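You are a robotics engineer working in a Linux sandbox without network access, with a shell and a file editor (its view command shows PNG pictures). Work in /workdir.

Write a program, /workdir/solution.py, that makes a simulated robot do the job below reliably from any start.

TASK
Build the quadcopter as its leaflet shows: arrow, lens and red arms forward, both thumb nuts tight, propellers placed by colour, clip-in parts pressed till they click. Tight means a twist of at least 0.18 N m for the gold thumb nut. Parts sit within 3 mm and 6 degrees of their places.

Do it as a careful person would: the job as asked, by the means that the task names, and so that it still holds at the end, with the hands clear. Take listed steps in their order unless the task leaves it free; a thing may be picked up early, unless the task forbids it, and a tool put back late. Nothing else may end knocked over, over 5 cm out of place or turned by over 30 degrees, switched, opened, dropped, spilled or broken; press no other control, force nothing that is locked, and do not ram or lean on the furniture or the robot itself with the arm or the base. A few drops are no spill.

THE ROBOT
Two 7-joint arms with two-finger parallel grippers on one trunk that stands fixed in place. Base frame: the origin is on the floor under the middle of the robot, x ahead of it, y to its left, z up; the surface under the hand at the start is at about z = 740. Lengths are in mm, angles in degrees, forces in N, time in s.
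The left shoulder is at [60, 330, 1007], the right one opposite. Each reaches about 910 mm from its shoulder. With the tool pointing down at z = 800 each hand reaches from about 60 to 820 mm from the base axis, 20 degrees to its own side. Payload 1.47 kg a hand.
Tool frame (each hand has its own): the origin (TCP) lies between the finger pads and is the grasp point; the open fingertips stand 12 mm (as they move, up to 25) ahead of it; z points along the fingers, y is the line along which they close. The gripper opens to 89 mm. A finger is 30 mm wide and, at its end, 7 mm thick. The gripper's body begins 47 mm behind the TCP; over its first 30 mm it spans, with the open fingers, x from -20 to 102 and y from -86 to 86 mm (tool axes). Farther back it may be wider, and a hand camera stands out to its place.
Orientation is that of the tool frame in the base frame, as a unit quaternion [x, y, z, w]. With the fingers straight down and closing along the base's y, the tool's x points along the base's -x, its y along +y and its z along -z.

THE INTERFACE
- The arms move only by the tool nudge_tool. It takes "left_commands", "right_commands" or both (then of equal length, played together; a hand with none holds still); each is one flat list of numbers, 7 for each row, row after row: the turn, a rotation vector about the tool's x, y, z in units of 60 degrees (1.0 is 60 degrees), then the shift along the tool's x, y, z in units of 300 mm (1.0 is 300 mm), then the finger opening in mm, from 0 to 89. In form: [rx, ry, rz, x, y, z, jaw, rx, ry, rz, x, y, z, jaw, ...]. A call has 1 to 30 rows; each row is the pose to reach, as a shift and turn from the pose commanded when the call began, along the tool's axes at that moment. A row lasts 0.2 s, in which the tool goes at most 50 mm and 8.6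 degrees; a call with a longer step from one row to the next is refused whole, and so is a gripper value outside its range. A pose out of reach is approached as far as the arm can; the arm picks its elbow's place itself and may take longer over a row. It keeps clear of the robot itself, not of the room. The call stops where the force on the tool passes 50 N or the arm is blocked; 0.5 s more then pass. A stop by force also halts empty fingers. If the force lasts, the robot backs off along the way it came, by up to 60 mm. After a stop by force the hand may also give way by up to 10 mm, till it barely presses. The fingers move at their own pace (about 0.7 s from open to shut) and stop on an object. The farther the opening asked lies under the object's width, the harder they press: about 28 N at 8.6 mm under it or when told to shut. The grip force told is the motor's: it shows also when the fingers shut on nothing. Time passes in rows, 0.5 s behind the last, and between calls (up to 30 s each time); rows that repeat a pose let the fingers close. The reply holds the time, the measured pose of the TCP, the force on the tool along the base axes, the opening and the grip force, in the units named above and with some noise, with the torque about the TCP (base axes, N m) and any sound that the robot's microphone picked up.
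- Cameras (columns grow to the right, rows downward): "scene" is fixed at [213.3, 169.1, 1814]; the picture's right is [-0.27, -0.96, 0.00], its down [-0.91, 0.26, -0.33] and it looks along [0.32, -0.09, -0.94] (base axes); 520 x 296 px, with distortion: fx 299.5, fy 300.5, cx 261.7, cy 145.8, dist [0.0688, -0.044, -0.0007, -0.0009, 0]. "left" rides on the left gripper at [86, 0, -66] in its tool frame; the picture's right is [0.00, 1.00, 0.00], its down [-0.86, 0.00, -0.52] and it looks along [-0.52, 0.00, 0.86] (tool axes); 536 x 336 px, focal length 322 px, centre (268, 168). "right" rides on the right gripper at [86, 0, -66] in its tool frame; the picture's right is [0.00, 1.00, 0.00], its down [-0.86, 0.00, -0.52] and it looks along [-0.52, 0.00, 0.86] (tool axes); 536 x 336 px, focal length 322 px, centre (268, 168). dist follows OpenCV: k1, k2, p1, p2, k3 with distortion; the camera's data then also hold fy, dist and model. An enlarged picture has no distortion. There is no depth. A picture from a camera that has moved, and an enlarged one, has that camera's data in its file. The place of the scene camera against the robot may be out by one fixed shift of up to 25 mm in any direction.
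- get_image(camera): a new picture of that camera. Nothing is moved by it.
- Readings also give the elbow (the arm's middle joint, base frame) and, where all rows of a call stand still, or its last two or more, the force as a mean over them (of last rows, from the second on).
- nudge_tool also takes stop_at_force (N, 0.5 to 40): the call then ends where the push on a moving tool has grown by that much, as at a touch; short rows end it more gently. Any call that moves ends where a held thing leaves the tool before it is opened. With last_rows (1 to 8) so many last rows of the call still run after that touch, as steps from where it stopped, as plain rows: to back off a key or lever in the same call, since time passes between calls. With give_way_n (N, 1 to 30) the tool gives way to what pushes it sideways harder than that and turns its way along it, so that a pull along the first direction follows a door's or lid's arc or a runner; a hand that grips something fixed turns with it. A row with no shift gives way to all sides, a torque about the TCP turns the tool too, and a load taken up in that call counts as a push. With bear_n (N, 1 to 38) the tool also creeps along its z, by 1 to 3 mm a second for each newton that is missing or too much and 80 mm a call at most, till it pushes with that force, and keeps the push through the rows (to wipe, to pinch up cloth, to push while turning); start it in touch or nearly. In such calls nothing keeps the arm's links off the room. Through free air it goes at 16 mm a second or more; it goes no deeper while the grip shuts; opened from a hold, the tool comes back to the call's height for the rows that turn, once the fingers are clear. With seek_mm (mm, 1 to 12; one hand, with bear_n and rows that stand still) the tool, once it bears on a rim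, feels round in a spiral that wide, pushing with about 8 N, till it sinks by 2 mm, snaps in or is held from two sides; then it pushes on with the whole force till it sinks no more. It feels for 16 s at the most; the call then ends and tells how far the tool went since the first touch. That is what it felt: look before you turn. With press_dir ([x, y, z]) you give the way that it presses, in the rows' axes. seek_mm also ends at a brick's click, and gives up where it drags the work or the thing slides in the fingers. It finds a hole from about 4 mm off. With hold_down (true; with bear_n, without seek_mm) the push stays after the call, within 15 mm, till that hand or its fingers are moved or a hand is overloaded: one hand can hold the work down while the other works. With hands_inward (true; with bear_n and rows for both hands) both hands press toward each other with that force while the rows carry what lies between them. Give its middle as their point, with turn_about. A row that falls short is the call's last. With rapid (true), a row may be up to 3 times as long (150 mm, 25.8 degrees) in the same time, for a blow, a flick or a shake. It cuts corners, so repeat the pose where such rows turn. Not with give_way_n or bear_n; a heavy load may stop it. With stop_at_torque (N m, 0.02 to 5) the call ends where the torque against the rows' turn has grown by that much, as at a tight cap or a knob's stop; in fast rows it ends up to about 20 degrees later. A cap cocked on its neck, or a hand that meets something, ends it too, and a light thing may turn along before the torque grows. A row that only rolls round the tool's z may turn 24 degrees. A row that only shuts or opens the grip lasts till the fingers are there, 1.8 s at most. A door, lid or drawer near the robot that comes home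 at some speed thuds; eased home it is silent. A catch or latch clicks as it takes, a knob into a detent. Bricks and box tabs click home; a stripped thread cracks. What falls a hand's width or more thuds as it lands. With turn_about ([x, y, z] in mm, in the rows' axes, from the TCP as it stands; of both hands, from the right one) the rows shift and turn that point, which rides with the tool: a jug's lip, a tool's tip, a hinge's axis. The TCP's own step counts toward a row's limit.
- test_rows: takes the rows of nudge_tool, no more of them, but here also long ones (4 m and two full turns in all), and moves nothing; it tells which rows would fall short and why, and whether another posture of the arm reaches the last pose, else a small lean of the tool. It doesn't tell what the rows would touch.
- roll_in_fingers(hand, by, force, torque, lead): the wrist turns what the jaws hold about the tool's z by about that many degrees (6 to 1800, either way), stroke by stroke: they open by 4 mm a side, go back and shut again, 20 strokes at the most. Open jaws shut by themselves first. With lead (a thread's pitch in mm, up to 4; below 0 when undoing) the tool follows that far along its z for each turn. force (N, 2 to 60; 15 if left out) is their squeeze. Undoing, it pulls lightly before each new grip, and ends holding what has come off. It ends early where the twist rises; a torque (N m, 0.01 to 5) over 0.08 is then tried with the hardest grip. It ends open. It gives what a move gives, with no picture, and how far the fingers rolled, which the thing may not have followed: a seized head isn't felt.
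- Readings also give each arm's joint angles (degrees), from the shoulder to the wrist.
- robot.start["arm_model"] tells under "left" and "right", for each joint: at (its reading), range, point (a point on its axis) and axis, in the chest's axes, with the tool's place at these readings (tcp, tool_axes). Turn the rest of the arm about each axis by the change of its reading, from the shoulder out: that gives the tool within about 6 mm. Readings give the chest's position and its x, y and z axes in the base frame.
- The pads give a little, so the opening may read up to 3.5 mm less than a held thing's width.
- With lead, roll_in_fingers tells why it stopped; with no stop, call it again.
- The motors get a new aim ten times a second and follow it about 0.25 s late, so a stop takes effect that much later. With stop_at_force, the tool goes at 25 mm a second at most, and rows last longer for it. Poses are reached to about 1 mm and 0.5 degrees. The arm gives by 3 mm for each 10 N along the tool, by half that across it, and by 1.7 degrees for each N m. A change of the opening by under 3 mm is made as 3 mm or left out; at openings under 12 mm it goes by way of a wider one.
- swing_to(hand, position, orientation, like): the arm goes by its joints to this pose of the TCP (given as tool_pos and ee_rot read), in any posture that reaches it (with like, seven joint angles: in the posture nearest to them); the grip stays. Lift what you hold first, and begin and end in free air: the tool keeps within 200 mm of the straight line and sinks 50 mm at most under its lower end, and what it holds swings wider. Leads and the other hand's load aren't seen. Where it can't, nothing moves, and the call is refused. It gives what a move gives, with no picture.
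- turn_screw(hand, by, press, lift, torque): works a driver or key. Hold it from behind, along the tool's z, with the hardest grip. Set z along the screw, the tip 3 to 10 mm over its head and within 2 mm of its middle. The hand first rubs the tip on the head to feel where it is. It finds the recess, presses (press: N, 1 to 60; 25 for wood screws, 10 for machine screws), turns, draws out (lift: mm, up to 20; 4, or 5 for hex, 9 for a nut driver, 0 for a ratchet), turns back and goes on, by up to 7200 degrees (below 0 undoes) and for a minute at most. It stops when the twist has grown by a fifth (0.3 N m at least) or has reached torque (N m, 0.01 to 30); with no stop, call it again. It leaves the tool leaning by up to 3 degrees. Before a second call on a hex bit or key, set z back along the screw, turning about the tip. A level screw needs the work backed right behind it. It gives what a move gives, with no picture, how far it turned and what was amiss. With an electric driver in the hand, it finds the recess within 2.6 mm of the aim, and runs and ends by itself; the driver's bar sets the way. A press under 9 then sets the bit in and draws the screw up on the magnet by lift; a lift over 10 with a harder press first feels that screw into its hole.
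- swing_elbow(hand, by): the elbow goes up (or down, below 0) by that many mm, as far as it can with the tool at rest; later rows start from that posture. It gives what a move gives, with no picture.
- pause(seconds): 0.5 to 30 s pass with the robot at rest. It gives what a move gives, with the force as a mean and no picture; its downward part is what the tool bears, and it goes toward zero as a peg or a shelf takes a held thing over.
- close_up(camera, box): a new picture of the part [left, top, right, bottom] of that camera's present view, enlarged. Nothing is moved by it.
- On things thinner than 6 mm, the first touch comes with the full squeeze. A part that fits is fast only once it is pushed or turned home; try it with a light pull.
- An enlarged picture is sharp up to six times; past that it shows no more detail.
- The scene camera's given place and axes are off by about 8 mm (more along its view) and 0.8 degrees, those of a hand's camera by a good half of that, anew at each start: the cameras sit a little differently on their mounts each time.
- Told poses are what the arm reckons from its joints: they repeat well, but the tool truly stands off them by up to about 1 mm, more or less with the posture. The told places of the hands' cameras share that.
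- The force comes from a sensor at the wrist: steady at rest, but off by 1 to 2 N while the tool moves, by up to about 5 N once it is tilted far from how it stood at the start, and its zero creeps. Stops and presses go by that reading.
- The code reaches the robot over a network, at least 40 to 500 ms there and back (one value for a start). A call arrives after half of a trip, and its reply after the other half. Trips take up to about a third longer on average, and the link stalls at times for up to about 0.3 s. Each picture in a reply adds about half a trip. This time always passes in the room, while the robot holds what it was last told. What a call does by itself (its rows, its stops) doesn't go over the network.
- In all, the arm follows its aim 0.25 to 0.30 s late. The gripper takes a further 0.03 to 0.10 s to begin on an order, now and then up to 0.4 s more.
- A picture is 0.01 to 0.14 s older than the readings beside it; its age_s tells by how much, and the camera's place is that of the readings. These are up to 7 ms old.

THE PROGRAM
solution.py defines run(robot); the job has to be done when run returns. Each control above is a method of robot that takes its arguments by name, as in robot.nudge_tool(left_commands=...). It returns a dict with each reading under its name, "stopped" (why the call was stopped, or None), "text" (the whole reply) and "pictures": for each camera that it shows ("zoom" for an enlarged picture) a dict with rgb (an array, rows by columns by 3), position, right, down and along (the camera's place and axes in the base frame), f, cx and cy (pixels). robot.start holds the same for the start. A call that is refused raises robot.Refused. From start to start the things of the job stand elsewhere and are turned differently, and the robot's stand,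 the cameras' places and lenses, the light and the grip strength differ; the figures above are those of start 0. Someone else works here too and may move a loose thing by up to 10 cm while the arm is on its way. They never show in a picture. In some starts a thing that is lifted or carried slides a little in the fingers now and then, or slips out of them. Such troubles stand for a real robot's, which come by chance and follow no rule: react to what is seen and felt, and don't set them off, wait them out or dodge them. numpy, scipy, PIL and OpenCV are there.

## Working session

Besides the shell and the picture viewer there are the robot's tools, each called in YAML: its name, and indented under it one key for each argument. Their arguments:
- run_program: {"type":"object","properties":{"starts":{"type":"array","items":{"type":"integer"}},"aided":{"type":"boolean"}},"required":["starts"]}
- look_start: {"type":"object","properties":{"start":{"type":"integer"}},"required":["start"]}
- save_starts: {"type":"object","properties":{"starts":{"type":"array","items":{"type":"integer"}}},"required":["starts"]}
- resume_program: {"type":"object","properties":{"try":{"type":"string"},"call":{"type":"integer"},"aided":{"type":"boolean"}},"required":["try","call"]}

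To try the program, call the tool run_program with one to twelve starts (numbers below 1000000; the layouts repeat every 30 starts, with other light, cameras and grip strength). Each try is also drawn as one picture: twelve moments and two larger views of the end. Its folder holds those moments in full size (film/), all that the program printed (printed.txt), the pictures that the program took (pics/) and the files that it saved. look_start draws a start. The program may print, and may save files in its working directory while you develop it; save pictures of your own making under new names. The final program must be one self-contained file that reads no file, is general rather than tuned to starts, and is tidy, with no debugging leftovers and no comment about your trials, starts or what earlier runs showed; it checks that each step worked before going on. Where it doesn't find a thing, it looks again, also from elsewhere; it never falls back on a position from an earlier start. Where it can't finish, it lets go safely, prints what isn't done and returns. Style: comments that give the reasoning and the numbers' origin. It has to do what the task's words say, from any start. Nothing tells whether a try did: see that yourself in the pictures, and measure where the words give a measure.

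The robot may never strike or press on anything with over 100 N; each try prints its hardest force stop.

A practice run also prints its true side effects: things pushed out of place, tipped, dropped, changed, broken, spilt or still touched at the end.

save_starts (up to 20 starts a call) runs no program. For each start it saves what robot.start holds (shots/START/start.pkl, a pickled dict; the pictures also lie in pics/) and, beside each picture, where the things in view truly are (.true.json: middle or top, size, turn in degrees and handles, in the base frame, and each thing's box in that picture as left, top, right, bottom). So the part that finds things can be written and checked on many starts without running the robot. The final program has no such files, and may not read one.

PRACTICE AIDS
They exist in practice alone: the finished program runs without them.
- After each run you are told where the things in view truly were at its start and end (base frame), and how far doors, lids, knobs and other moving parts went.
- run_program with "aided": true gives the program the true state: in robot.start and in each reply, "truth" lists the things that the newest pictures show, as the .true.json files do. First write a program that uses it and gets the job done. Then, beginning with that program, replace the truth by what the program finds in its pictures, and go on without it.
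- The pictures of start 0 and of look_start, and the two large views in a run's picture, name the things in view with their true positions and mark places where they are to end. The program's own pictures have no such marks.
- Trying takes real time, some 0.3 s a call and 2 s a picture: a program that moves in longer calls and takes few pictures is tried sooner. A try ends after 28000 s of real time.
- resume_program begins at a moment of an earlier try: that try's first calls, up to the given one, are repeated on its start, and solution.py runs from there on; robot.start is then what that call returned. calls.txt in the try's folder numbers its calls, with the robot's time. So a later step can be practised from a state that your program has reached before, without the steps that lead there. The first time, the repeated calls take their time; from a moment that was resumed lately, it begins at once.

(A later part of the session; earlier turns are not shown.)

```bash
cd /workdir; cat src/c_vision.py
```

```text
# ---------------------------------------------------------------------------
# Vision
# ---------------------------------------------------------------------------
def ramp(value, zero, one):
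    return np.clip((value - zero) / (one - zero), 0, 1)


def band(value, low, high, soft):
    return np.minimum(ramp(value, low - soft, low + soft), ramp(value, high + soft, high - soft))


# How much a pixel looks like each material, from its hue (degrees), its saturation and its
# brightness, all taken after the bench's grey has been scaled to (1, 1, 1).
LOOKS = {
    "teal": lambda h, s, v: band(h, 160, 196, 5) * ramp(s, 0.18, 0.34) * ramp(s * v, 0.05, 0.12),
    "green": lambda h, s, v: band(h, 95, 158, 5) * ramp(s, 0.14, 0.3) * ramp(v, 0.2, 0.35),
    "blue": lambda h, s, v: band(h, 203, 245, 5) * ramp(s, 0.25, 0.42) * ramp(s * v, 0.08, 0.16),
    "red": lambda h, s, v: band(wrap(h), -25, 8, 4) * ramp(s, 0.3, 0.5) * ramp(v, 0.2, 0.35),
    "orange": lambda h, s, v: band(wrap(h), 7, 26, 3) * ramp(s, 0.3, 0.5) * ramp(v, 0.5, 0.8),
    "copper": lambda h, s, v: band(h, 12, 55, 5) * ramp(s, 0.2, 0.35) * ramp(v, 0.25, 0.4),
    "gold": lambda h, s, v: band(h, 30, 62, 4) * ramp(s + np.clip(h - 34, 0, 12) / 30, 0.6, 0.72) * ramp(v, 0.25, 0.4),
    "white": lambda h, s, v: ramp(s, 0.3, 0.18) * ramp(v, 1.1, 1.3),
    "pale": lambda h, s, v: ramp(s, 0.42, 0.3) * ramp(v, 0.3, 0.55),
    "black": lambda h, s, v: ramp(v, 0.62, 0.42) * ramp(s * v, 0.2, 0.12),
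    "dark": lambda h, s, v: ramp(v, 1.15, 0.7) * ramp(s * v, 0.2, 0.12),
    "wood": lambda h, s, v: band(h, 24, 42, 3) * band(s, 0.25, 0.58, 0.04) * ramp(v, 0.3, 0.5),
    "paper": lambda h, s, v: band(h, 15, 60, 5) * band(s, 0.07, 0.26, 0.02) * ramp(v, 0.8, 1.0),
    "hole": lambda h, s, v: ramp(v, 1.2, 0.7),
    # White as it may look anywhere, also in the shadow of the hand.
    "lit": lambda h, s, v: ramp(s, 0.35, 0.2) * (0.6 * ramp(v, 0.25, 0.45) + 0.4 * ramp(v, 1.1, 1.3)),
}
# Greys: whether they are brighter or darker than what lies round them.
NEUTRAL = {"white": 1, "black": -1, "dark": -1, "hole": -1, "pale": 0}
DARK = ["black", "dark"]
# What a pixel of that colour counts when a whole part is matched; unlisted colours count 1.
TELLING = {"black": 0.6, "dark": 0.4, "pale": 0, "copper": 0, "hole": 0, "steel": 0, "foot": 0}


class Picture:
    """A picture with the pose of its camera (axes: right, down, along)."""

    def __init__(self, data, correction, grey):
        self.f, self.centre = data["f"], np.array([data["cx"], data["cy"]])
        axes = np.array([data["right"], data["down"], data["along"]]).T
        self.told = pose(data["position"], Rotation.from_matrix(axes).as_matrix())
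        self.camera, self.tool = self.told @ correction, self.told @ inv(LENS)
        self.raw, self.size = data["rgb"], np.array(data["rgb"].shape[1::-1])
        self.hands, self.blockers = [], []  # (shape, pose) of the fingers, and of all else that may hide a part
        self.balance(grey)

    def balance(self, grey):
        self.rgb = self.raw.astype(np.float32) / np.float32(grey)
        self.smooth = cv2.GaussianBlur(self.rgb, (0, 0), 0.8)
        self.hsv = cv2.split(cv2.cvtColor(self.smooth, cv2.COLOR_RGB2HSV))
        self.maps = {}

    def likeness(self, colour):
        if colour not in self.maps:
            like = LOOKS[colour](*self.hsv)
            if colour == "gold":  # a nut's flat faces can glare so that no colour is left in them
                like = np.maximum(like, ramp(self.raw[..., :2].min(2).astype(float), 240, 250))
            self.maps[colour] = like.astype(np.float32)
        return self.maps[colour]

    def project(self, points):
        """Pixels (counted so that the first pixel's middle is 0) and depths of base-frame points."""
        local = carry(inv(self.camera), points)
        depth = np.maximum(local[..., 2], 1e-3)
        return local[..., :2] / depth[..., None] * self.f + self.centre - 0.5, depth

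    def rays(self, pixels):
        flat = (np.asarray(pixels, float) + 0.5 - self.centre) / self.f
        return unit(np.concatenate([flat, np.ones_like(flat[..., :1])], -1)) @ self.camera[:3, :3].T

    def on_level(self, pixels, z):
        rays, eye = self.rays(pixels), self.camera[:3, 3]
        return eye + rays * ((z - eye[2]) / rays[..., 2:])

    def shows(self, pixels, margin=0):
        return np.all((pixels >= margin) & (pixels <= self.size - 1 - margin), axis=-1)


def sample(image, pixels):
    pixels = pixels.astype(np.float32)
    return cv2.remap(image, pixels[..., 0], pixels[..., 1], cv2.INTER_LINEAR, borderMode=cv2.BORDER_REPLICATE)


def in_line(other, shape, into, eye):
    """Whether the balls round two shapes overlap as seen from the eye; into leads to the other's frame."""
    sight, aside = shape.middle - eye, carry(inv(into), other.middle) - eye
    share = max(0, aside @ sight / (sight @ sight))
    return norm(aside - share * sight) < other.radius + share * shape.radius


def outline(shape, T, picture):
    """The points of a shape where the picture should show a change of colour.

    These are the rims of its solids as seen from the camera. Two rays, just inside and just
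    outside each, tell whether it is in view and which colours meet there. White sides lie in
    shade and look like the bench, so of white solids the rims of the lit faces are taken.
    """
    eye, colours = carry(inv(T), picture.camera[:3, 3]), np.array(shape.colours)
    edges = shape.edges
    normals = edges[:, 6:12].reshape(-1, 2, 3)
    counts = ((edges[:, None, :3] - eye) * normals).sum(2) < 0
    white = colours[edges[:, 13].astype(int)] == "white"
    counts[white] &= normals[white] @ T[2, :3] > 0.6
    rim = (counts[:, 0] != counts[:, 1]) & picture.shows(picture.project(carry(T, edges[:, :3]))[0], 3)
    edges, white, face = edges[rim], white[rim], counts[rim].argmax(1)
    near, far = (normals[rim][np.arange(len(edges)), k] for k in (face, 1 - face))
    view = edges[:, :3] - eye
    across = np.cross(unit(view), edges[:, 3:6])
    length = edges[:, 12] * norm(across)
    outward = far - near * (near * far).sum(1, keepdims=True)
    across = unit(across) * np.sign((across * outward).sum(1))[:, None]
    rays = unit(np.vstack([view - 0.2 * across, view + 0.2 * across]))
    reach, solid = shape.cast(eye, rays)
    colour = np.where(np.isfinite(reach), colours[solid], "")
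    own = colours[edges[:, 13].astype(int)]
    count, distance = len(edges), norm(view)
    drops = white & (np.abs(((eye + rays[count:] * np.minimum(reach[count:], 1e4)[:, None] - edges[:, :3]) * near).sum(1)) > 0.05)
    keep = (colour[:count] == own) & (reach[:count] > distance - 8) & ((colour[count:] != own) | drops)
    keep &= np.isin(own, list(LOOKS)) & (length > 0.1) & (reach[count:] > distance - 1.5)
    index, backdrop, faint = np.flatnonzero(keep), reach[count:].copy(), np.zeros(count, bool)
    for other, place in picture.hands + picture.blockers:
        into = inv(place) @ T
        if not len(index) or not in_line(other, shape, into, eye):
            continue
        # A wider berth here: the other thing's place is known less well than the shape itself.
        beside = unit(np.vstack([view[index] + s * 0.8 * across[index] for s in (-1, 1)]))
        depth, solid = (v.reshape(2, -1) for v in other.cast(carry(into, eye), beside @ into[:3, :3].T))
        nearer = depth[1] < backdrop[index]
        backdrop[index[nearer]] = depth[1, nearer]
        faint[index[nearer]] = np.isin(np.array(other.colours)[solid[1, nearer]], DARK) & np.isin(own[index[nearer]], DARK)
        index = index[depth.min(0) > distance[index] - 1]
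    # Black before black shows no edge, and a search for it would only find some other one.
    index = index[~faint[index]]
    return edges[index, :3], across[index], length[index], own[index], colour[count:][index]


def find_edges(shape, T, picture, reach):
    """Seeks each point of the outline within reach (mm) across its edge.

    A find is a plane through the camera in which the point has to lie. Returned are the points
    (shape's frame), the planes' normals (base frame), each point's length of edge and how
    clearly it was found (0 to 1).
    """
    points, across, length, inside, outside = outline(shape, T, picture)
    if not len(points):
        return points, across, length, length
    pixels, depth = picture.project(carry(T, points))
    normal = unit(picture.project(carry(T, points + 0.1 * across))[0] - pixels)
    tangent = normal[:, ::-1] * (1, -1)
    scale = picture.f / np.median(depth)
    half = int(np.clip(reach * scale, 3, 60))
    side = int(np.clip(0.6 * scale, 2, 4))
    steps = np.arange(-half - side, half + side + 1)
    line = pixels[:, None] + steps[None, :, None] * normal[:, None]
    offsets = [t * tangent[:, None] * np.clip(0.4 * scale, 0.7, 2.5) for t in (-1, 0, 1)]
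    # The square root evens out the contrast of dark and bright edges.
    profile = np.sqrt(sum(sample(picture.smooth, line + offset) for offset in offsets) / 3 + 0.02)
    slope = norm(profile[:, side + 1:1 - side] - profile[:, side - 1:-side - 1])
    fits = np.zeros_like(slope)
    for colour, beyond in set(zip(inside, outside)):
        rows = (inside == colour) & (outside == beyond)
        like = sample(picture.likeness("lit" if colour == "white" else colour), line[rows])
        within, without = like[:, :-2 * side], like[:, 2 * side:]
        if colour in NEUTRAL:
            # Greys can't be told from the bench by their hue; the step's sign has to serve.
            step = (profile[rows, :-2 * side] - profile[rows, 2 * side:]).mean(2) * NEUTRAL[colour]
            fits[rows] = within * (ramp(step, 0.0, 0.06) if NEUTRAL[colour] else 1)
            if colour == "white":
                fits[rows] = np.maximum(fits[rows], within * ramp(without, 0.3, 0.1))
        else:
            fits[rows] = within * (1 - 0.85 * without)
        if beyond in LOOKS and beyond != "white":
            fits[rows] *= 0.3 + 0.7 * sample(picture.likeness(beyond), line[rows])[:, 2 * side:]
    peak = np.zeros_like(slope, bool)
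    peak[:, 1:-1] = (slope[:, 1:-1] >= slope[:, :-2]) & (slope[:, 1:-1] > slope[:, 2:])
    clear = peak * fits * slope / (slope + 0.03) * ramp(slope, 0.01, 0.025) * picture.shows(line[:, side:-side], 1)
    best = np.clip((clear * (1 - 0.5 * (steps[side:-side] / half) ** 2)).argmax(1), 1, 2 * half - 1)
    rows = np.arange(len(points))
    a, b, c = (slope[rows, best + k] for k in (-1, 0, 1))
    found = pixels + normal * (best - half + np.clip(0.5 * (a - c) / np.minimum(a - 2 * b + c, -1e-6), -1, 1))[:, None]
    planes = unit(np.cross(picture.rays(found - tangent), picture.rays(found + tangent)))
    planes *= np.sign((planes * (across @ T[:3, :3].T)).sum(1))[:, None]
    return points, planes, length, clear[rows, best]


class Fit:
    """A fitted pose: T, its information matrix (shape's frame), and the length and share of
    the outline that lies on edges of the pictures."""

    def __init__(self, T, information, matched, expected):
        self.T, self.information = T, information
        self.matched, self.share = matched, matched / max(expected, 1e-6)
        self.merit = self.share * np.sqrt(matched)


def stiffness(degrees, mm, point=(0, 0, 0), axes=np.eye(3)):
    """Information matrix of a pose whose turn, and the place of one point, are known to within these spreads.

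    They are one number or three each, for the rows of axes.
    """
    a, b, c = point
    lever = np.block([[axes, np.zeros((3, 3))], [axes @ [[0, c, -b], [-c, 0, a], [b, -a, 0]], axes]])
    return lever.T @ np.diag(np.r_[np.radians(degrees) * np.ones(3), mm * np.ones(3)] ** -2.0) @ lever


def fit_pose(shape, T, pictures, prior, reaches=(4, 2, 1)):
    """Moves the shape from T until its outline lies on the pictures' edges.

    prior is the information matrix of the first T, in the shape's frame.
    """
    # Blur makes a part look a little fatter or thinner, which would pass for nearness. So how far
    # all edges lie out, counted in their spreads, is a seventh unknown.
    first, swell, known = T, 0.0, np.diag([0.0] * 6 + [0.5])
    known[:6, :6] = prior
    for reach in reaches:
        finds = [(picture, find_edges(shape, T, picture, reach)) for picture in pictures]
        points, planes, length, clear = (np.concatenate([find[k] for _, find in finds]) for k in range(4))
        eyes = np.vstack([np.tile(picture.camera[:3, 3], (len(find[0]), 1)) for picture, find in finds])
        pixel = np.concatenate([norm(carry(T, find[0]) - picture.camera[:3, 3]) / picture.f for picture, find in finds])
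        # An edge is good to a third of a pixel, and the models to about 0.15 mm; the errors
        # along 10 mm of one edge are taken to be one and the same.
        spread = np.hypot(0.15, 0.35 * pixel)
        for soften in (0.5, 0.3, 0.15, 0.08):
            miss = ((carry(T, points) - eyes) * planes).sum(1) + swell * spread
            local = planes @ T[:3, :3]
            J = np.c_[np.cross(points, local), local, spread]
            weight = clear * length / 10 / spread ** 2 / (1 + (miss / (1.5 * spread + soften * reach)) ** 2) ** 2
            information = (J.T * weight) @ J
            step = np.linalg.solve(information + known, -(J.T * weight) @ miss - known @ np.r_[twist(inv(first) @ T), swell])
            T, swell = T @ untwist(step[:6]), np.clip(swell + step[6], -1.5, 1.5)
    miss = ((carry(T, points) - eyes) * planes).sum(1) + swell * spread
    matched = (length * ramp(clear, 0.05, 0.3) * ramp(np.abs(miss), 3.5 * spread, 2 * spread)).sum()
    information = information[:6, :6] - np.outer(information[6, :6], information[6, :6]) / (information + known)[6, 6]
    return Fit(T, information, matched, length.sum())


def paint(shape, T, picture, scale, values, canvas, origin=(0, 0)):
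    """Draws a shape's solids, lowest first, each with the value of its colour."""
    eye = picture.camera[:3, 3]
    corners = [carry(T, points) for _, points in shape.solids]
    ends = np.cumsum([len(points) for points in corners])
    pixels = np.split((picture.project(np.vstack(corners))[0] + 0.5) * scale - 0.5 - origin, ends[:-1])
    toward = unit(unit(eye - T[:3, 3]) + 2 * Z)
    for i in np.argsort([points.mean(0) @ toward for points in corners]):
        if shape.colours[i] in values:
            hull = cv2.convexHull(np.clip(pixels[i] * 16, -1e6, 1e6).astype(np.int32))
            cv2.fillConvexPoly(canvas, hull, values[shape.colours[i]], shift=4)
    return canvas


def cover(picture, items, margin, colours=None):
    """Mask of the pixels that these (shape, pose) pairs, or their solids of these colours, hide; widened by margin."""
    mask = np.zeros(picture.size[::-1], np.uint8)
    for shape, T in items:
        if carry(inv(picture.camera) @ T, shape.middle)[2] > 20:
            paint(shape, T, picture, 1.0, dict.fromkeys(colours or shape.colours, 1), mask)
    return cv2.dilate(mask, np.ones((2 * margin + 1,) * 2, np.uint8))


def lying(kind, up, yaw, x, y, floor):
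    """The pose of a part that rests on the floor with its middle over (x, y)."""
    T = turn(Z, yaw) @ swing(up, Z)
    T[:3, 3] = np.array([x, y, 0]) - carry(T, kind.shape.middle)
    T[2, 3] += floor - carry(T, kind.shape.points)[:, 2].min()
    return T


def match_coarse(kind, picture, spot, radius, floor, hidden, rests):
    """Tries a kind in all its rests and headings within radius of a spot.

    Each try is drawn and slid over the picture's colours at 1.5 mm to the pixel. Returned are
    (score, pose, rest's number), best first; a score is the area in mm2 that fits less the area
    that doesn't.
    """
    centre, depth = picture.project(np.array([spot[0], spot[1], floor + 15]))
    scale = min(1.0, depth / picture.f / 1.5)
    mm = depth / picture.f / scale
    slack, half = int(radius / mm) + 1, int(kind.shape.radius * 1.2 / mm) + 4
    origin = np.round((centre + 0.5) * scale - 0.5) - half
    colours = [colour for colour in dict.fromkeys(kind.shape.colours) if TELLING.get(colour, 1)]
    values = {colour: colours.index(colour) + 1 if colour in colours else 255 for colour in kind.shape.colours}
    window = np.float32([[scale, 0, (scale - 1) / 2 - origin[0] + slack], [0, scale, (scale - 1) / 2 - origin[1] + slack]])
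    votes = []
    for colour in colours:
        vote = (2 * picture.likeness(colour) - 0.8) * (1 - hidden) * np.float32(TELLING.get(colour, 1))
        vote = cv2.blur(vote, (round(1 / scale),) * 2)
        votes.append(cv2.warpAffine(vote, window, (2 * (half + slack) + 1,) * 2))
    tries = []
    for number, up in enumerate(rests):
        upright = abs(up[2]) > 0.99
        span = 360 if not upright else 360 / kind.folds if kind.folds else 1
        for yaw in np.arange(0, span, np.clip(400 / kind.shape.radius, 5, 15)):
            T = lying(kind, up, yaw, spot[0], spot[1], floor)
            labels = paint(kind.shape, T, picture, scale, values, np.zeros((2 * half + 1,) * 2, np.uint8), origin)
            x, y, w, h = cv2.boundingRect(labels)
            if not w:
                continue
            score = sum(cv2.matchTemplate(vote[y:y + h + 2 * slack, x:x + w + 2 * slack],
                                          (labels[y:y + h, x:x + w] == i + 1).astype(np.float32), cv2.TM_CCORR)
                        for i, vote in enumerate(votes))
            _, best, _, place = cv2.minMaxLoc(score)
            middle = carry(T, kind.shape.middle)
            moved = picture.on_level(picture.project(middle)[0] + (np.array(place) - slack) / scale, middle[2])
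            tries.append((best * mm ** 2, pose(moved - middle) @ T, number))
    return sorted(tries, key=lambda entry: -entry[0])


def loose_prior(T, degrees, mm, height):
    """Information of a pose whose height is known better than its place on the bench."""
    up = T[2, :3]
    prior = stiffness(degrees, mm)
    prior[3:, 3:] += np.outer(up, up) / height ** 2
    return prior


def recognise(kind, pictures, spot, radius, floor, hidden, rests):
    """The best fit of a kind near a spot, or None. The first picture is the one searched."""
    tries = match_coarse(kind, pictures[0], spot, radius, floor, hidden, rests)
    best, taken = None, []
    for score, T, rest in tries:
        if score < 0.55 * tries[0][0] or score < 20 or len(taken) >= 7:
            break
        alike = [other for other, number in taken if number == rest]
        if len(alike) >= 2 or any(gap(T, other)[1] < 40 for other in alike):
            continue
        taken.append((T, rest))
        fit = fit_pose(kind.shape, T, pictures[:1], loose_prior(T, 6, 8, 3), (6, 4, 2))
        if fit.share > 0.25:
            fit = fit_pose(kind.shape, fit.T, pictures, loose_prior(T, 8, 8, 6), (7, 4, 2, 1))
        # An unusual rest has to fit clearly better than the usual one.
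        fit.merit *= 0.95 if rest else 1
        if best is None or fit.merit > best.merit:
            best = fit
    return best


def patches(mask):
    """The pixels of each connected patch of a mask, as rows of (column, row)."""
    count, labels, stats, _ = cv2.connectedComponentsWithStats(mask)
    return [np.argwhere(labels == i)[:, ::-1] for i in range(1, count) if stats[i, cv2.CC_STAT_AREA] > 15]


def spots_of(kind, picture, hidden, floor):
    """Places on the bench where the picture shows a patch of a kind's key colours."""
    mm = (picture.camera[2, 3] - floor) / picture.f
    mask = ((np.max([picture.likeness(key) for key in kind.keys], axis=0) > 0.5) & (hidden == 0)).astype(np.uint8)
    spots = []
    for pixels in patches(cv2.morphologyEx(mask, cv2.MORPH_CLOSE, np.ones((int(4 / mm) + 1,) * 2, np.uint8))):
        # At least a hundredth of the square round the part, at most what three of them could cover.
        if max(40, 0.04 * kind.shape.radius ** 2 * (kind in BOARDS)) < len(pixels) * mm ** 2 < 3 * kind.shape.radius ** 2:
            spots.append(picture.on_level(pixels.mean(0), floor + 15))
    return spots


def printed(centre, pictures):
    """Whether there is print on the 22 by 44 mm round a pose's origin; the battery's covers a sixth of that."""
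    x, y = np.meshgrid(np.arange(-11, 11, 0.5), np.arange(-22, 22, 0.5))
    faces = [sample(picture.hsv[2], picture.project(carry(centre, np.dstack([x, y, 0 * x])))[0]) for picture in pictures]
    return any((face < 0.85 * cv2.blur(face, (15, 15))).mean() > 0.05 for face in faces)


def bench_grey(pictures):
    """The colour of the bare bench, which fills most of any picture from above."""
    rgb = np.vstack([picture.raw[::4, ::4].reshape(-1, 3) for picture in pictures]).astype(float)
    return np.median(rgb[(np.ptp(rgb, axis=1) < 0.25 * rgb.max(1)) & (rgb.max(1) > 70)], axis=0)
```

```bash
cd /workdir; cat src/d_motion.py src/e_bench.py
```

```text
# ---------------------------------------------------------------------------
# The arms
# ---------------------------------------------------------------------------
TABLE = 740.0
BENCH_EDGE = 215.0  # x of the bench top's near edge
DOWN = pose(R=np.diag([1.0, -1, -1]))  # fingers down, the camera on the side of +x


class Trouble(Exception):
    """A step went wrong in a way that a fresh look and another try may mend."""


def tool_at(p, yaw, along=-Z):
    """A tool pose: first set fingers down with the camera toward yaw, then leaned to point along."""
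    return pose(p) @ swing(-Z, along) @ turn(Z, yaw) @ DOWN


def yaw_of(T):
    return heading((swing(T[:3, 2], -Z) @ T)[:3, 0])


class Linkage:
    """An arm's joints, for telling beforehand which poses it reaches and in what posture."""

    def __init__(self, model, chest):
        self.at, self.range = np.array(model["at"]), np.array(model["range"])
        self.points, self.axes = carry(chest, model["point"]), unit(model["axis"]) @ chest[:3, :3].T
        self.tool = chest @ pose(model["tcp"], Rotation.from_matrix(np.array(model["tool_axes"]).T).as_matrix())
        self.shoulder, self.sense = self.points[0], np.sign(self.axes[0, 2])

    def forward(self, joints):
        """The tool's pose, and its turn and shift for a radian of each joint."""
        R, p, axes, points = np.eye(3), np.zeros(3), [], []
        for angle, point, axis in zip(np.radians(joints - self.at), self.points, self.axes):
            axes.append(R @ axis)
            points.append(R @ point + p)
            R = R @ cv2.Rodrigues(axis * angle)[0]
            p = points[-1] - R @ point
        T = pose(p, R) @ self.tool
        return T, np.hstack([axes, np.cross(axes, T[:3, 3] - np.array(points))]).T

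    def roll(self, T):
        """Nearly the last joint's angle: how far the camera is turned from facing away from the shoulder."""
        return wrap(yaw_of(T) - self.bearing(T))

    def bearing(self, T):
        return heading(carry(T, (0, 0, -250)) - self.shoulder)

    def span(self, T):
        """How far out from the shoulder the wrist stands."""
        return norm((carry(T, (0, 0, -250)) - self.shoulder)[:2])

    def posture(self, T):
        """Joint angles that reach T with the elbow up and some room to spare, or None."""
        wrist = carry(T, (0, 0, -250)) - self.shoulder
        if norm(wrist) > 725:  # upper arm, forearm and the wrist's offset, all in line
            return None
        wish = np.array([self.sense * self.bearing(T), 20, 0, 100, 0, 80, -self.sense * self.roll(T)])
        freedom = np.array([3, 10, 1, 10, 2, 10, 10.0])  # the third and fifth joints are to stay near 0
        joints, scale = wish.copy(), np.r_[np.full(3, 200.0), np.ones(3)]
        for step in range(25):
            now, J = self.forward(joints)
            miss = scale * np.r_[twist(T @ inv(now))[:3], T[:3, 3] - now[:3, 3]]
            if norm(miss) < 0.5:
                spare = np.minimum(joints - self.range[:, 0], self.range[:, 1] - joints).min()
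                # The arm is straight when the fourth joint is at about 23 degrees.
                return joints if spare > 6 and joints[3] > 30 else None
            J = scale[:, None] * J * freedom
            back = np.radians(wish - joints) / freedom * (0.3 if step < 8 else 0)
            move = np.degrees(freedom * (back + J.T @ np.linalg.solve(J @ J.T + 400 * np.eye(6), miss - J @ back)))
            joints += move * min(1, 30 / np.abs(move).max())
        return None


class Hand:
    """One arm with its camera, and the latest readings of both."""

    def __init__(self, rig, name):
        self.rig, self.name = rig, name
        start = rig.robot.start
        self.side = 1 if name == "left" else -1
        self.arm = Linkage(start["arm_model"][name], pose(start["chest position"], np.array(start["chest axes"]).T))
        self.shoulder, self.roll = self.arm.shoulder, self.arm.roll
        self.correction, self.grey = np.eye(4), np.full(3, 135.0)
        self.bias = np.zeros(3)
        self.note(start)
        # The readings of the TCP stand off the told place of the camera by a fixed shift.
        self.bias = np.array(start["pictures"][name]["position"]) - (self.tool @ LENS)[:3, 3]
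        self.note(start)
        self.jaw, self.load, self.parked = 89.0, None, False

    def note(self, reply):
        turned = Rotation.from_quat(reply[self.name + "_ee_rot"]).as_matrix()
        self.tool = pose(np.array(reply[self.name + "_tool_pos"]) + self.bias, turned)
        self.force = np.array(reply[self.name + "_ft_force"])
        self.opening = reply[self.name + "_opening"]
        self.joints = np.array(reply[self.name + "_joint angles"])

    def line(self, A, B, mm=48.0, degrees=8.3):
        """Poses from A to B. The wrist rolls the way that doesn't pass its end stop."""
        lean = [twist(swing(-Z, T[:3, 2]))[:3] for T in (A, B)]
        spin = wrap(yaw_of(B) - yaw_of(A))
        if abs(spin) > 25:
            spin = self.roll(B) - self.roll(A) + wrap(self.arm.bearing(B) - self.arm.bearing(A))
        count = int(max(norm(B[:3, 3] - A[:3, 3]) / mm, np.hypot(spin, np.degrees(norm(lean[1] - lean[0]))) / degrees)) + 1
        while True:
            poses = [untwist(np.r_[lean[0] + (lean[1] - lean[0]) * s, A[:3, 3] + (B[:3, 3] - A[:3, 3]) * s])
                     @ turn(Z, yaw_of(A) + spin * s) @ DOWN for s in np.linspace(0, 1, count + 1)]
            if all(gap(a, b)[1] <= degrees for a, b in zip(poses, poses[1:])):
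                return poses[1:]
            count += 1

    def rows(self, poses, jaw=None):
        steps = [twist(inv(self.tool) @ T) for T in poses]
        return [float(x) for v in steps for x in (*np.degrees(v[:3]) / 60, *v[3:] / 300, self.jaw if jaw is None else jaw)]

    def nudge(self, poses, **options):
        return self.rig.call("nudge_tool", **{self.name + "_commands": self.rows(poses)}, **options)

    def follow(self, goals, mm=48.0, **options):
        """Goes through the goals in straight lines; ends early where the robot stops a call."""
        poses = [T for A, B in zip([self.tool] + goals, goals) for T in self.line(A, B, mm)]
        while True:
            # A call's rows are counted from its first pose, so it can't hold half a turn.
            count = next((i for i, T in enumerate(poses[:30]) if gap(self.tool, T)[1] > 165), 30)
            reply, poses = self.nudge(poses[:count], **options), poses[count:]
            if reply["stopped"] or not poses:
                return reply

    def swing_to(self, T, joints):
        quaternion = Rotation.from_matrix(T[:3, :3]).as_quat()
        return self.rig.call("swing_to", hand=self.name, position=(T[:3, 3] - self.bias).tolist(),
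                             orientation=quaternion.tolist(), like=joints.tolist())

    def set_jaw(self, jaw):
        self.jaw = float(np.clip(jaw, 0, 89))
        return self.nudge([self.tool])

    def picture(self, points=None, margin=10):
        """A picture, enlarged round these points if they leave room for that."""
        size = self.rig.size
        box = None
        if points is not None:
            local = carry(inv(self.tool @ LENS @ self.correction), points)
            pixels = local[:, :2] / local[:, 2:] * self.rig.focal[self.name] + size / 2
            pad = margin * self.rig.focal[self.name] / local[:, 2].min()
            low, high = np.maximum(pixels.min(0) - pad, 0), np.minimum(pixels.max(0) + pad, size)
            half = max(((high - low) / size).max(), 1 / 5) * size / 2
            middle = np.clip((low + high) / 2, half, size - half)
            if half[0] < 0.45 * size[0]:
                box = [int(v) for v in (*(middle - half), *(middle + half))]
        if box:
            data = self.rig.call("close_up", camera=self.name, box=box)["pictures"]["zoom"]
        else:
            data = self.rig.call("get_image", camera=self.name)["pictures"][self.name]
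        picture = Picture(data, self.correction, self.grey)
        picture.hands = [(fingers(round(self.opening)), picture.tool)]
        return picture


def viewpoint(target, distance, yaw, pitch):
    """The tool pose whose camera faces the target from that far, pitch degrees off straight down."""
    along = carry(turn(Z, yaw) @ turn(Y, pitch), -Z)
    T = turn(Z, yaw) @ turn(Y, pitch - angle_between(LENS[:3, 2], Z)) @ DOWN
    return pose(np.asarray(target) - along * distance - carry(T, LENS[:3, 3])) @ T


class Rig:
    """The robot with its two hands."""

    def __init__(self, robot):
        self.robot, self.time = robot, 0.0
        self.clicks = 0  # how many clips hold: one snaps as it takes, and pops if it comes out again
        pictures = robot.start["pictures"]
        self.size = np.array(pictures["left"]["rgb"].shape[1::-1])
        self.focal = {name: pictures[name]["f"] for name in ("left", "right")}
        self.hands = self.left, self.right = Hand(self, "left"), Hand(self, "right")

    def other(self, hand):
        return self.right if hand is self.left else self.left

    def call(self, control, **arguments):
        reply = getattr(self.robot, control)(**arguments)
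        for line in reply["text"].splitlines():
            if line.startswith("heard"):
                self.clicks += line.count("snap") - line.count("pop")
        if "left_tool_pos" in reply:
            self.time = reply["time"]
            for hand in self.hands:
                hand.note(reply)
        return reply


def calibrate(pictures, kind, T):
    """Finds how the camera truly sits on its mount from several pictures of one still thing.

    Each picture gives the thing's pose before the camera; only the right correction makes them
    all agree on one pose in the room. Returns the correction, that pose, and how many pictures served.
    """
    correction = np.eye(4)
    mount = stiffness(0.6, (4, 4, 6))  # the stated errors of a hand's camera
    for reaches in ((8, 5, 3, 1.5), (2, 1), (1, 0.7)):
        views = []
        for picture in pictures:
            picture.camera = picture.told @ correction
            fit = fit_pose(kind.shape, T, [picture], stiffness(5, 15), reaches)
            if fit.share < 0.6:
                # Until the correction is known, the thing may show 20 mm from where it is expected.
                found = recognise(kind, [picture], T[:3, 3], 40, TABLE, cover(picture, picture.hands, 10), [Z])
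                found = found and fit_pose(kind.shape, found.T, [picture], stiffness(5, 15), (6, 3, 1.5, 1))
                fit = found if found and found.merit > fit.merit else fit
            if fit.share > 0.35:
                # The arm's own reckoning is off by some 0.4 mm and 0.07 degrees from pose to pose.
                spread = np.linalg.inv(fit.information + stiffness(5, 15)) + np.linalg.inv(stiffness(0.07, 0.4))
                views.append((picture.told, inv(picture.camera) @ fit.T, np.linalg.cholesky(np.linalg.inv(spread)).T))

        def misfit(v):
            moved, place = untwist(v[:6]), T @ untwist(v[6:])
            flat = np.r_[place[:2, 2] / np.radians(0.15), (place[2, 3] - TABLE) / 1.5]
            return np.concatenate([root @ twist(inv(told @ moved @ seen) @ place) for told, seen, root in views]
                                  + [np.sqrt(mount) @ v[:6], flat])

        result = least_squares(misfit, np.r_[twist(correction), np.zeros(6)], loss="soft_l1", f_scale=2, x_scale="jac")
        correction, T = untwist(result.x[:6]), T @ untwist(result.x[6:])
    for picture in pictures:
        picture.camera = picture.told @ correction
    return correction, T, len(views)


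# ---------------------------------------------------------------------------
# What is known about the bench
# ---------------------------------------------------------------------------
ROOT, MOTOR = (-52, 0, 0), (50, 0, 0)  # on an arm: the middle between its two holes, and its motor's axis
PERCHES = (14, 26, 38, 50)  # heights at which a part may lie on the quadcopter, to within a fit's reach


class Thing:
    def __init__(self, kind, T):
        self.kind, self.T = kind, T
        self.step = None  # by which it was mounted
        # Its pose in the hub's frame once it is mounted: as the leaflet has it, and as last measured.
        self.home = self.seat = np.eye(4) if kind is HUB else None
        self.fast = False  # whether it is known to be home: clicked, tight, or down on its seat
        self.rolled = 0.0  # degrees by which a nut has been turned
        self.seen = self.laid = False  # whether it has been seen from near, and laid down by a hand

    @property
    def middle(self):
        return carry(self.T, self.kind.shape.middle)

    @property
    def body(self):
        return self.kind.shape, self.T

    @property
    def anchor(self):
        """The point by which it is held on its seat."""
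        return np.array(ROOT if self.kind in ARMS else (0, 0, 0), float)


class Bench:
    def __init__(self):
        self.level = TABLE
        self.things, self.leaflets = [], []
        self.kept_free = []  # (shape, pose) of places where nothing is to be put down
        self.assembled = None, []
        self.duds = []  # (kind, place) of what looked like a part from afar but not from near

    def all_of(self, kind):
        return [thing for thing in self.things if thing.kind is kind]

    def loose(self, kind):
        return [thing for thing in self.all_of(kind) if thing.seat is None]

    @property
    def hub(self):
        return self.all_of(HUB)[0]

    def built(self):
        return [thing for thing in self.things if thing.seat is not None]

    def mounted(self, step):
        return next((thing for thing in self.things if thing.step is step), None)

    def core(self):
        """The hub and what can't turn on it, as one kind, and the things that it is made of."""
        things = [thing for thing in self.built() if thing.kind not in ARMS + PROPELLERS + [NUT]]
        if things != self.assembled[1]:
            solids = [(colour, carry(thing.seat, points)) for thing in things for colour, points in thing.kind.shape.solids]
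            self.assembled = Kind("quadcopter", solids, "teal", 1, [Z], 1), things
        return self.assembled

    def move_hub(self, T):
        for thing in self.built():
            thing.T = T @ thing.seat

    def perched(self, thing):
        """Whether a loose part lies on the quadcopter or against it."""
        return thing.seat is None and room(*thing.body, [other.body for other in self.built()]) < 3

    def neighbours(self, thing):
        """The loose parts within a hand's width of this one, nearest first."""
        gaps = {other: room(*thing.body, [other.body], 70) for kind in PARTS for other in self.loose(kind) if other is not thing}
        return sorted((other for other in gaps if gaps[other] < 70), key=gaps.get)

    def bodies(self, *but):
        return [thing.body for thing in self.things if thing not in but] + self.leaflets

    def hiders(self, *but):
        """What may hide a part. Boards lie under the parts, and leaflets behind them."""
        return [thing.body for thing in self.things if thing not in but and thing.kind not in BOARDS]

    def room(self, shape, T, *but, enough=8.0):
        return room(shape, T, self.bodies(*but), min(enough, lowest(shape, T) - self.level))

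    def floor(self, spot):
        """The height of the bench or board at that spot."""
        under = [thing.kind.shape.clearance(carry(inv(thing.T), [(spot[0], spot[1], self.level + 4)]))[0]
                 for thing in self.things if thing.kind in BOARDS]
        return self.level + (8 if min(under, default=1) < 0 else 0)

    def find_leaflets(self, pictures):
        """A leaflet stands on its front edge and leans back by a third of its height."""
        self.leaflets = []
        for picture in pictures:
            pixels = np.dstack(np.meshgrid(*map(np.arange, picture.size)))
            places = picture.on_level(pixels, self.level)
            # They stand behind the work, farther off than the middle of any board.
            mask = ((picture.likeness("paper") > 0.5) & (places[..., 0] > 760)).astype(np.uint8)
            mask = cv2.morphologyEx(mask, cv2.MORPH_CLOSE, np.ones((5, 5), np.uint8))
            for patch in patches(cv2.morphologyEx(mask, cv2.MORPH_OPEN, np.ones((5, 5), np.uint8))):
                x, y, _ = places[patch[:, 1], patch[:, 0]].T
                if len(patch) > 4000 and np.ptp(x) > 100:
                    front = np.percentile(x, 0.5)
                    # Its foot is made up of the leaning face and, seen from aside, the lower edge of
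                    # a side wall. Taking either for the other makes the leaflet too wide.
                    eye, foot = picture.camera[:3, 3], x < front + 30
                    share = (front + (eye[2] - self.level) / 3.3 - eye[0]) / (x + (eye[2] - self.level) / 3.3 - eye[0])
                    spans = y[foot], (eye[1] + (y - eye[1]) * share)[foot]
                    sides = max(span.min() for span in spans), min(span.max() for span in spans)
                    wedge = [(front + back, side, self.level + up) for side in sides
                             for back, up in ((0, 0), (85, 280), (250, 0), (250, 280))]
                    self.leaflets.append((Shape([("paper", wedge)]), np.eye(4)))

    def masked(self, picture, kind, perched, *but):
        """The pixels that known things account for. A part perched on the quadcopter hides some of that."""
        built = self.built() if perched else []
        known = self.bodies() if kind in BOARDS else self.hiders(*but, *built) + self.leaflets
        alike = cover(picture, [thing.body for thing in built], 2, kind.keys)
        return cover(picture, picture.hands, 10) | cover(picture, known, 2) | alike

    def seek(self, kind, pictures, spot, radius, floor, hidden, perched):
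        """The best fit of a kind round a spot, at that floor or perched on the quadcopter; or None."""
        pixel = pictures[0].project(spot)[0]
        places = [(spot, floor)] + [(pictures[0].on_level(pixel, self.level + up + 15), self.level + up) for up in PERCHES * perched]
        fits = [recognise(kind, pictures, place, radius, height, hidden, kind.rests) for place, height in places]
        return max(filter(None, fits), key=lambda fit: fit.merit, default=None)

    def take_stock(self, pictures, kinds, together=True, perched=False):
        """Seeks all that is missing of these kinds. Pictures agree only once the cameras are calibrated."""
        for kind in kinds:
            tried, fits = [], []
            while len(self.all_of(kind)) < kind.count:
                for picture in pictures:
                    picture.blockers = self.hiders()
                for picture in pictures:
                    hidden = self.masked(picture, kind, perched)
                    for spot in spots_of(kind, picture, hidden, self.level + 4):
                        done = any(norm(spot - old) < (3 if seen is picture else 12 * good) for old, seen, good in tried)
                        on_bench = BENCH_EDGE < spot[0] < 1000 and abs(spot[1]) < 680
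                        if done or not on_bench or perched and norm(spot - self.hub.middle) > 200:
                            continue
                        views = [picture] + [other for other in pictures
                                             if together and other is not picture and other.shows(other.project(spot)[0], 5)]
                        fit = self.seek(kind, views, spot, max(20, 0.8 * kind.shape.radius), self.floor(spot), hidden, perched)
                        tried.append((spot, picture, bool(fit and fit.share > 0.7)))
                        # The two boards differ by no more than 10 mm in width.
                        if fit and kind in BOARDS and any(fit_pose(other.shape, fit.T, views, stiffness(1, 5), (7, 4, 2, 1)).merit
                                                          > fit.merit for other in BOARDS if other is not kind):
                            continue
                        fits.append(fit)
                fits = [fit for fit in fits if fit and self.believable(kind, fit)]
                if not fits:
                    break
                self.add(kind, max(fits, key=lambda fit: fit.merit))

    def missing(self):
        return [kind for kind in PARTS if len(self.all_of(kind)) < kind.count]

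    def fit_core(self, pictures, mm, least=100):
        """Finds the hub by all that is fixed on it. It stands flat on the bench: only its place and heading are open."""
        kind, things = self.core()
        for picture in pictures:
            picture.blockers = self.hiders(*things)
        T = pose((*self.hub.T[:2, 3], self.level)) @ turn(Z, heading(self.hub.T[:3, 0]))
        fit = fit_pose(kind.shape, T, pictures, stiffness((0.25, 0.25, mm), (mm, mm, 0.8)), (2 * mm, mm, 1, 0.7))
        found = fit.share > 0.35 and fit.matched > least
        if found:
            self.move_hub(fit.T)
        return found

    def fit_mounted(self, thing, pictures):
        """Measures one built part by itself: the top plate has 0.5 mm of play, and an arm 3 degrees."""
        for picture in pictures:
            picture.blockers = self.hiders(thing)
        turns, mm = (2, 1.5) if thing.kind in ARMS else (0.6, 0.7)
        prior = stiffness((0.3, 0.3, turns), (mm, mm, 0.3), thing.anchor)
        fit = fit_pose(thing.kind.shape, thing.T, pictures, prior, (4 * mm, 2 * mm, 1, 0.7))
        if fit.share > 0.35 and thing.kind is HUB:
            self.move_hub(fit.T)
        elif fit.share > 0.35:
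            thing.T, thing.seat = fit.T, inv(self.hub.T) @ fit.T
        return fit.share > 0.35

    def refresh(self, pictures):
        """Forgets the loose things that no longer lie as they did, and finds the hub if that has moved."""
        def showing(thing):
            near = sorted(pictures, key=lambda picture: norm(picture.project(thing.middle)[0] - picture.centre))
            return [picture for picture in near[:3] if picture.shows(picture.project(thing.middle)[0], 5)]

        views = self.all_of(HUB) and showing(self.hub)
        if views and not self.fit_core(views, 3):
            views[0].blockers, kind = [], self.core()[0]
            fit = recognise(kind, views[:1], self.hub.middle, 130, self.level, cover(views[0], views[0].hands, 10), [Z])
            if fit and fit.share > 0.35:
                self.move_hub(fit.T)
                self.fit_core(showing(self.hub), 3)
        for thing in [thing for kind in PARTS for thing in self.loose(kind) if not self.perched(thing)]:
            views = showing(thing)
            for picture in views:
                picture.blockers = self.hiders(thing)
            if views and fit_pose(thing.kind.shape, thing.T, views, stiffness(3, 2), (3, 2, 1)).share < 0.45:
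                self.things.remove(thing)

    def believable(self, kind, fit):
        middle = carry(fit.T, kind.shape.middle)
        rivals = [thing for thing in self.things if (thing.kind in BOARDS) == (kind in BOARDS)]
        return (fit.share > 0.4 and fit.matched > 2.5 * kind.shape.radius
                and -20 < lowest(kind.shape, fit.T) - self.level < 70
                and all(norm(middle - thing.middle) > 12 for thing in rivals if thing.kind is not HUB)
                and all(other is not kind or norm(middle - place) > 15 for other, place in self.duds)
                and room(kind.shape, fit.T, [thing.body for thing in rivals]) > -3.5)

    def add(self, kind, fit):
        T = fit.T
        if kind in BOARDS:
            # A board lies flat, and its outline alone doesn't tell its ends apart: the rails and
            # the mast's holder are at the end away from the robot.
            T = pose((*T[:2, 3], self.level)) @ turn(Z, (heading(T[:3, 0]) + 90) % 180 - 90)
        self.things.append(Thing(kind, T))
        self.things[-1].fit = fit
```

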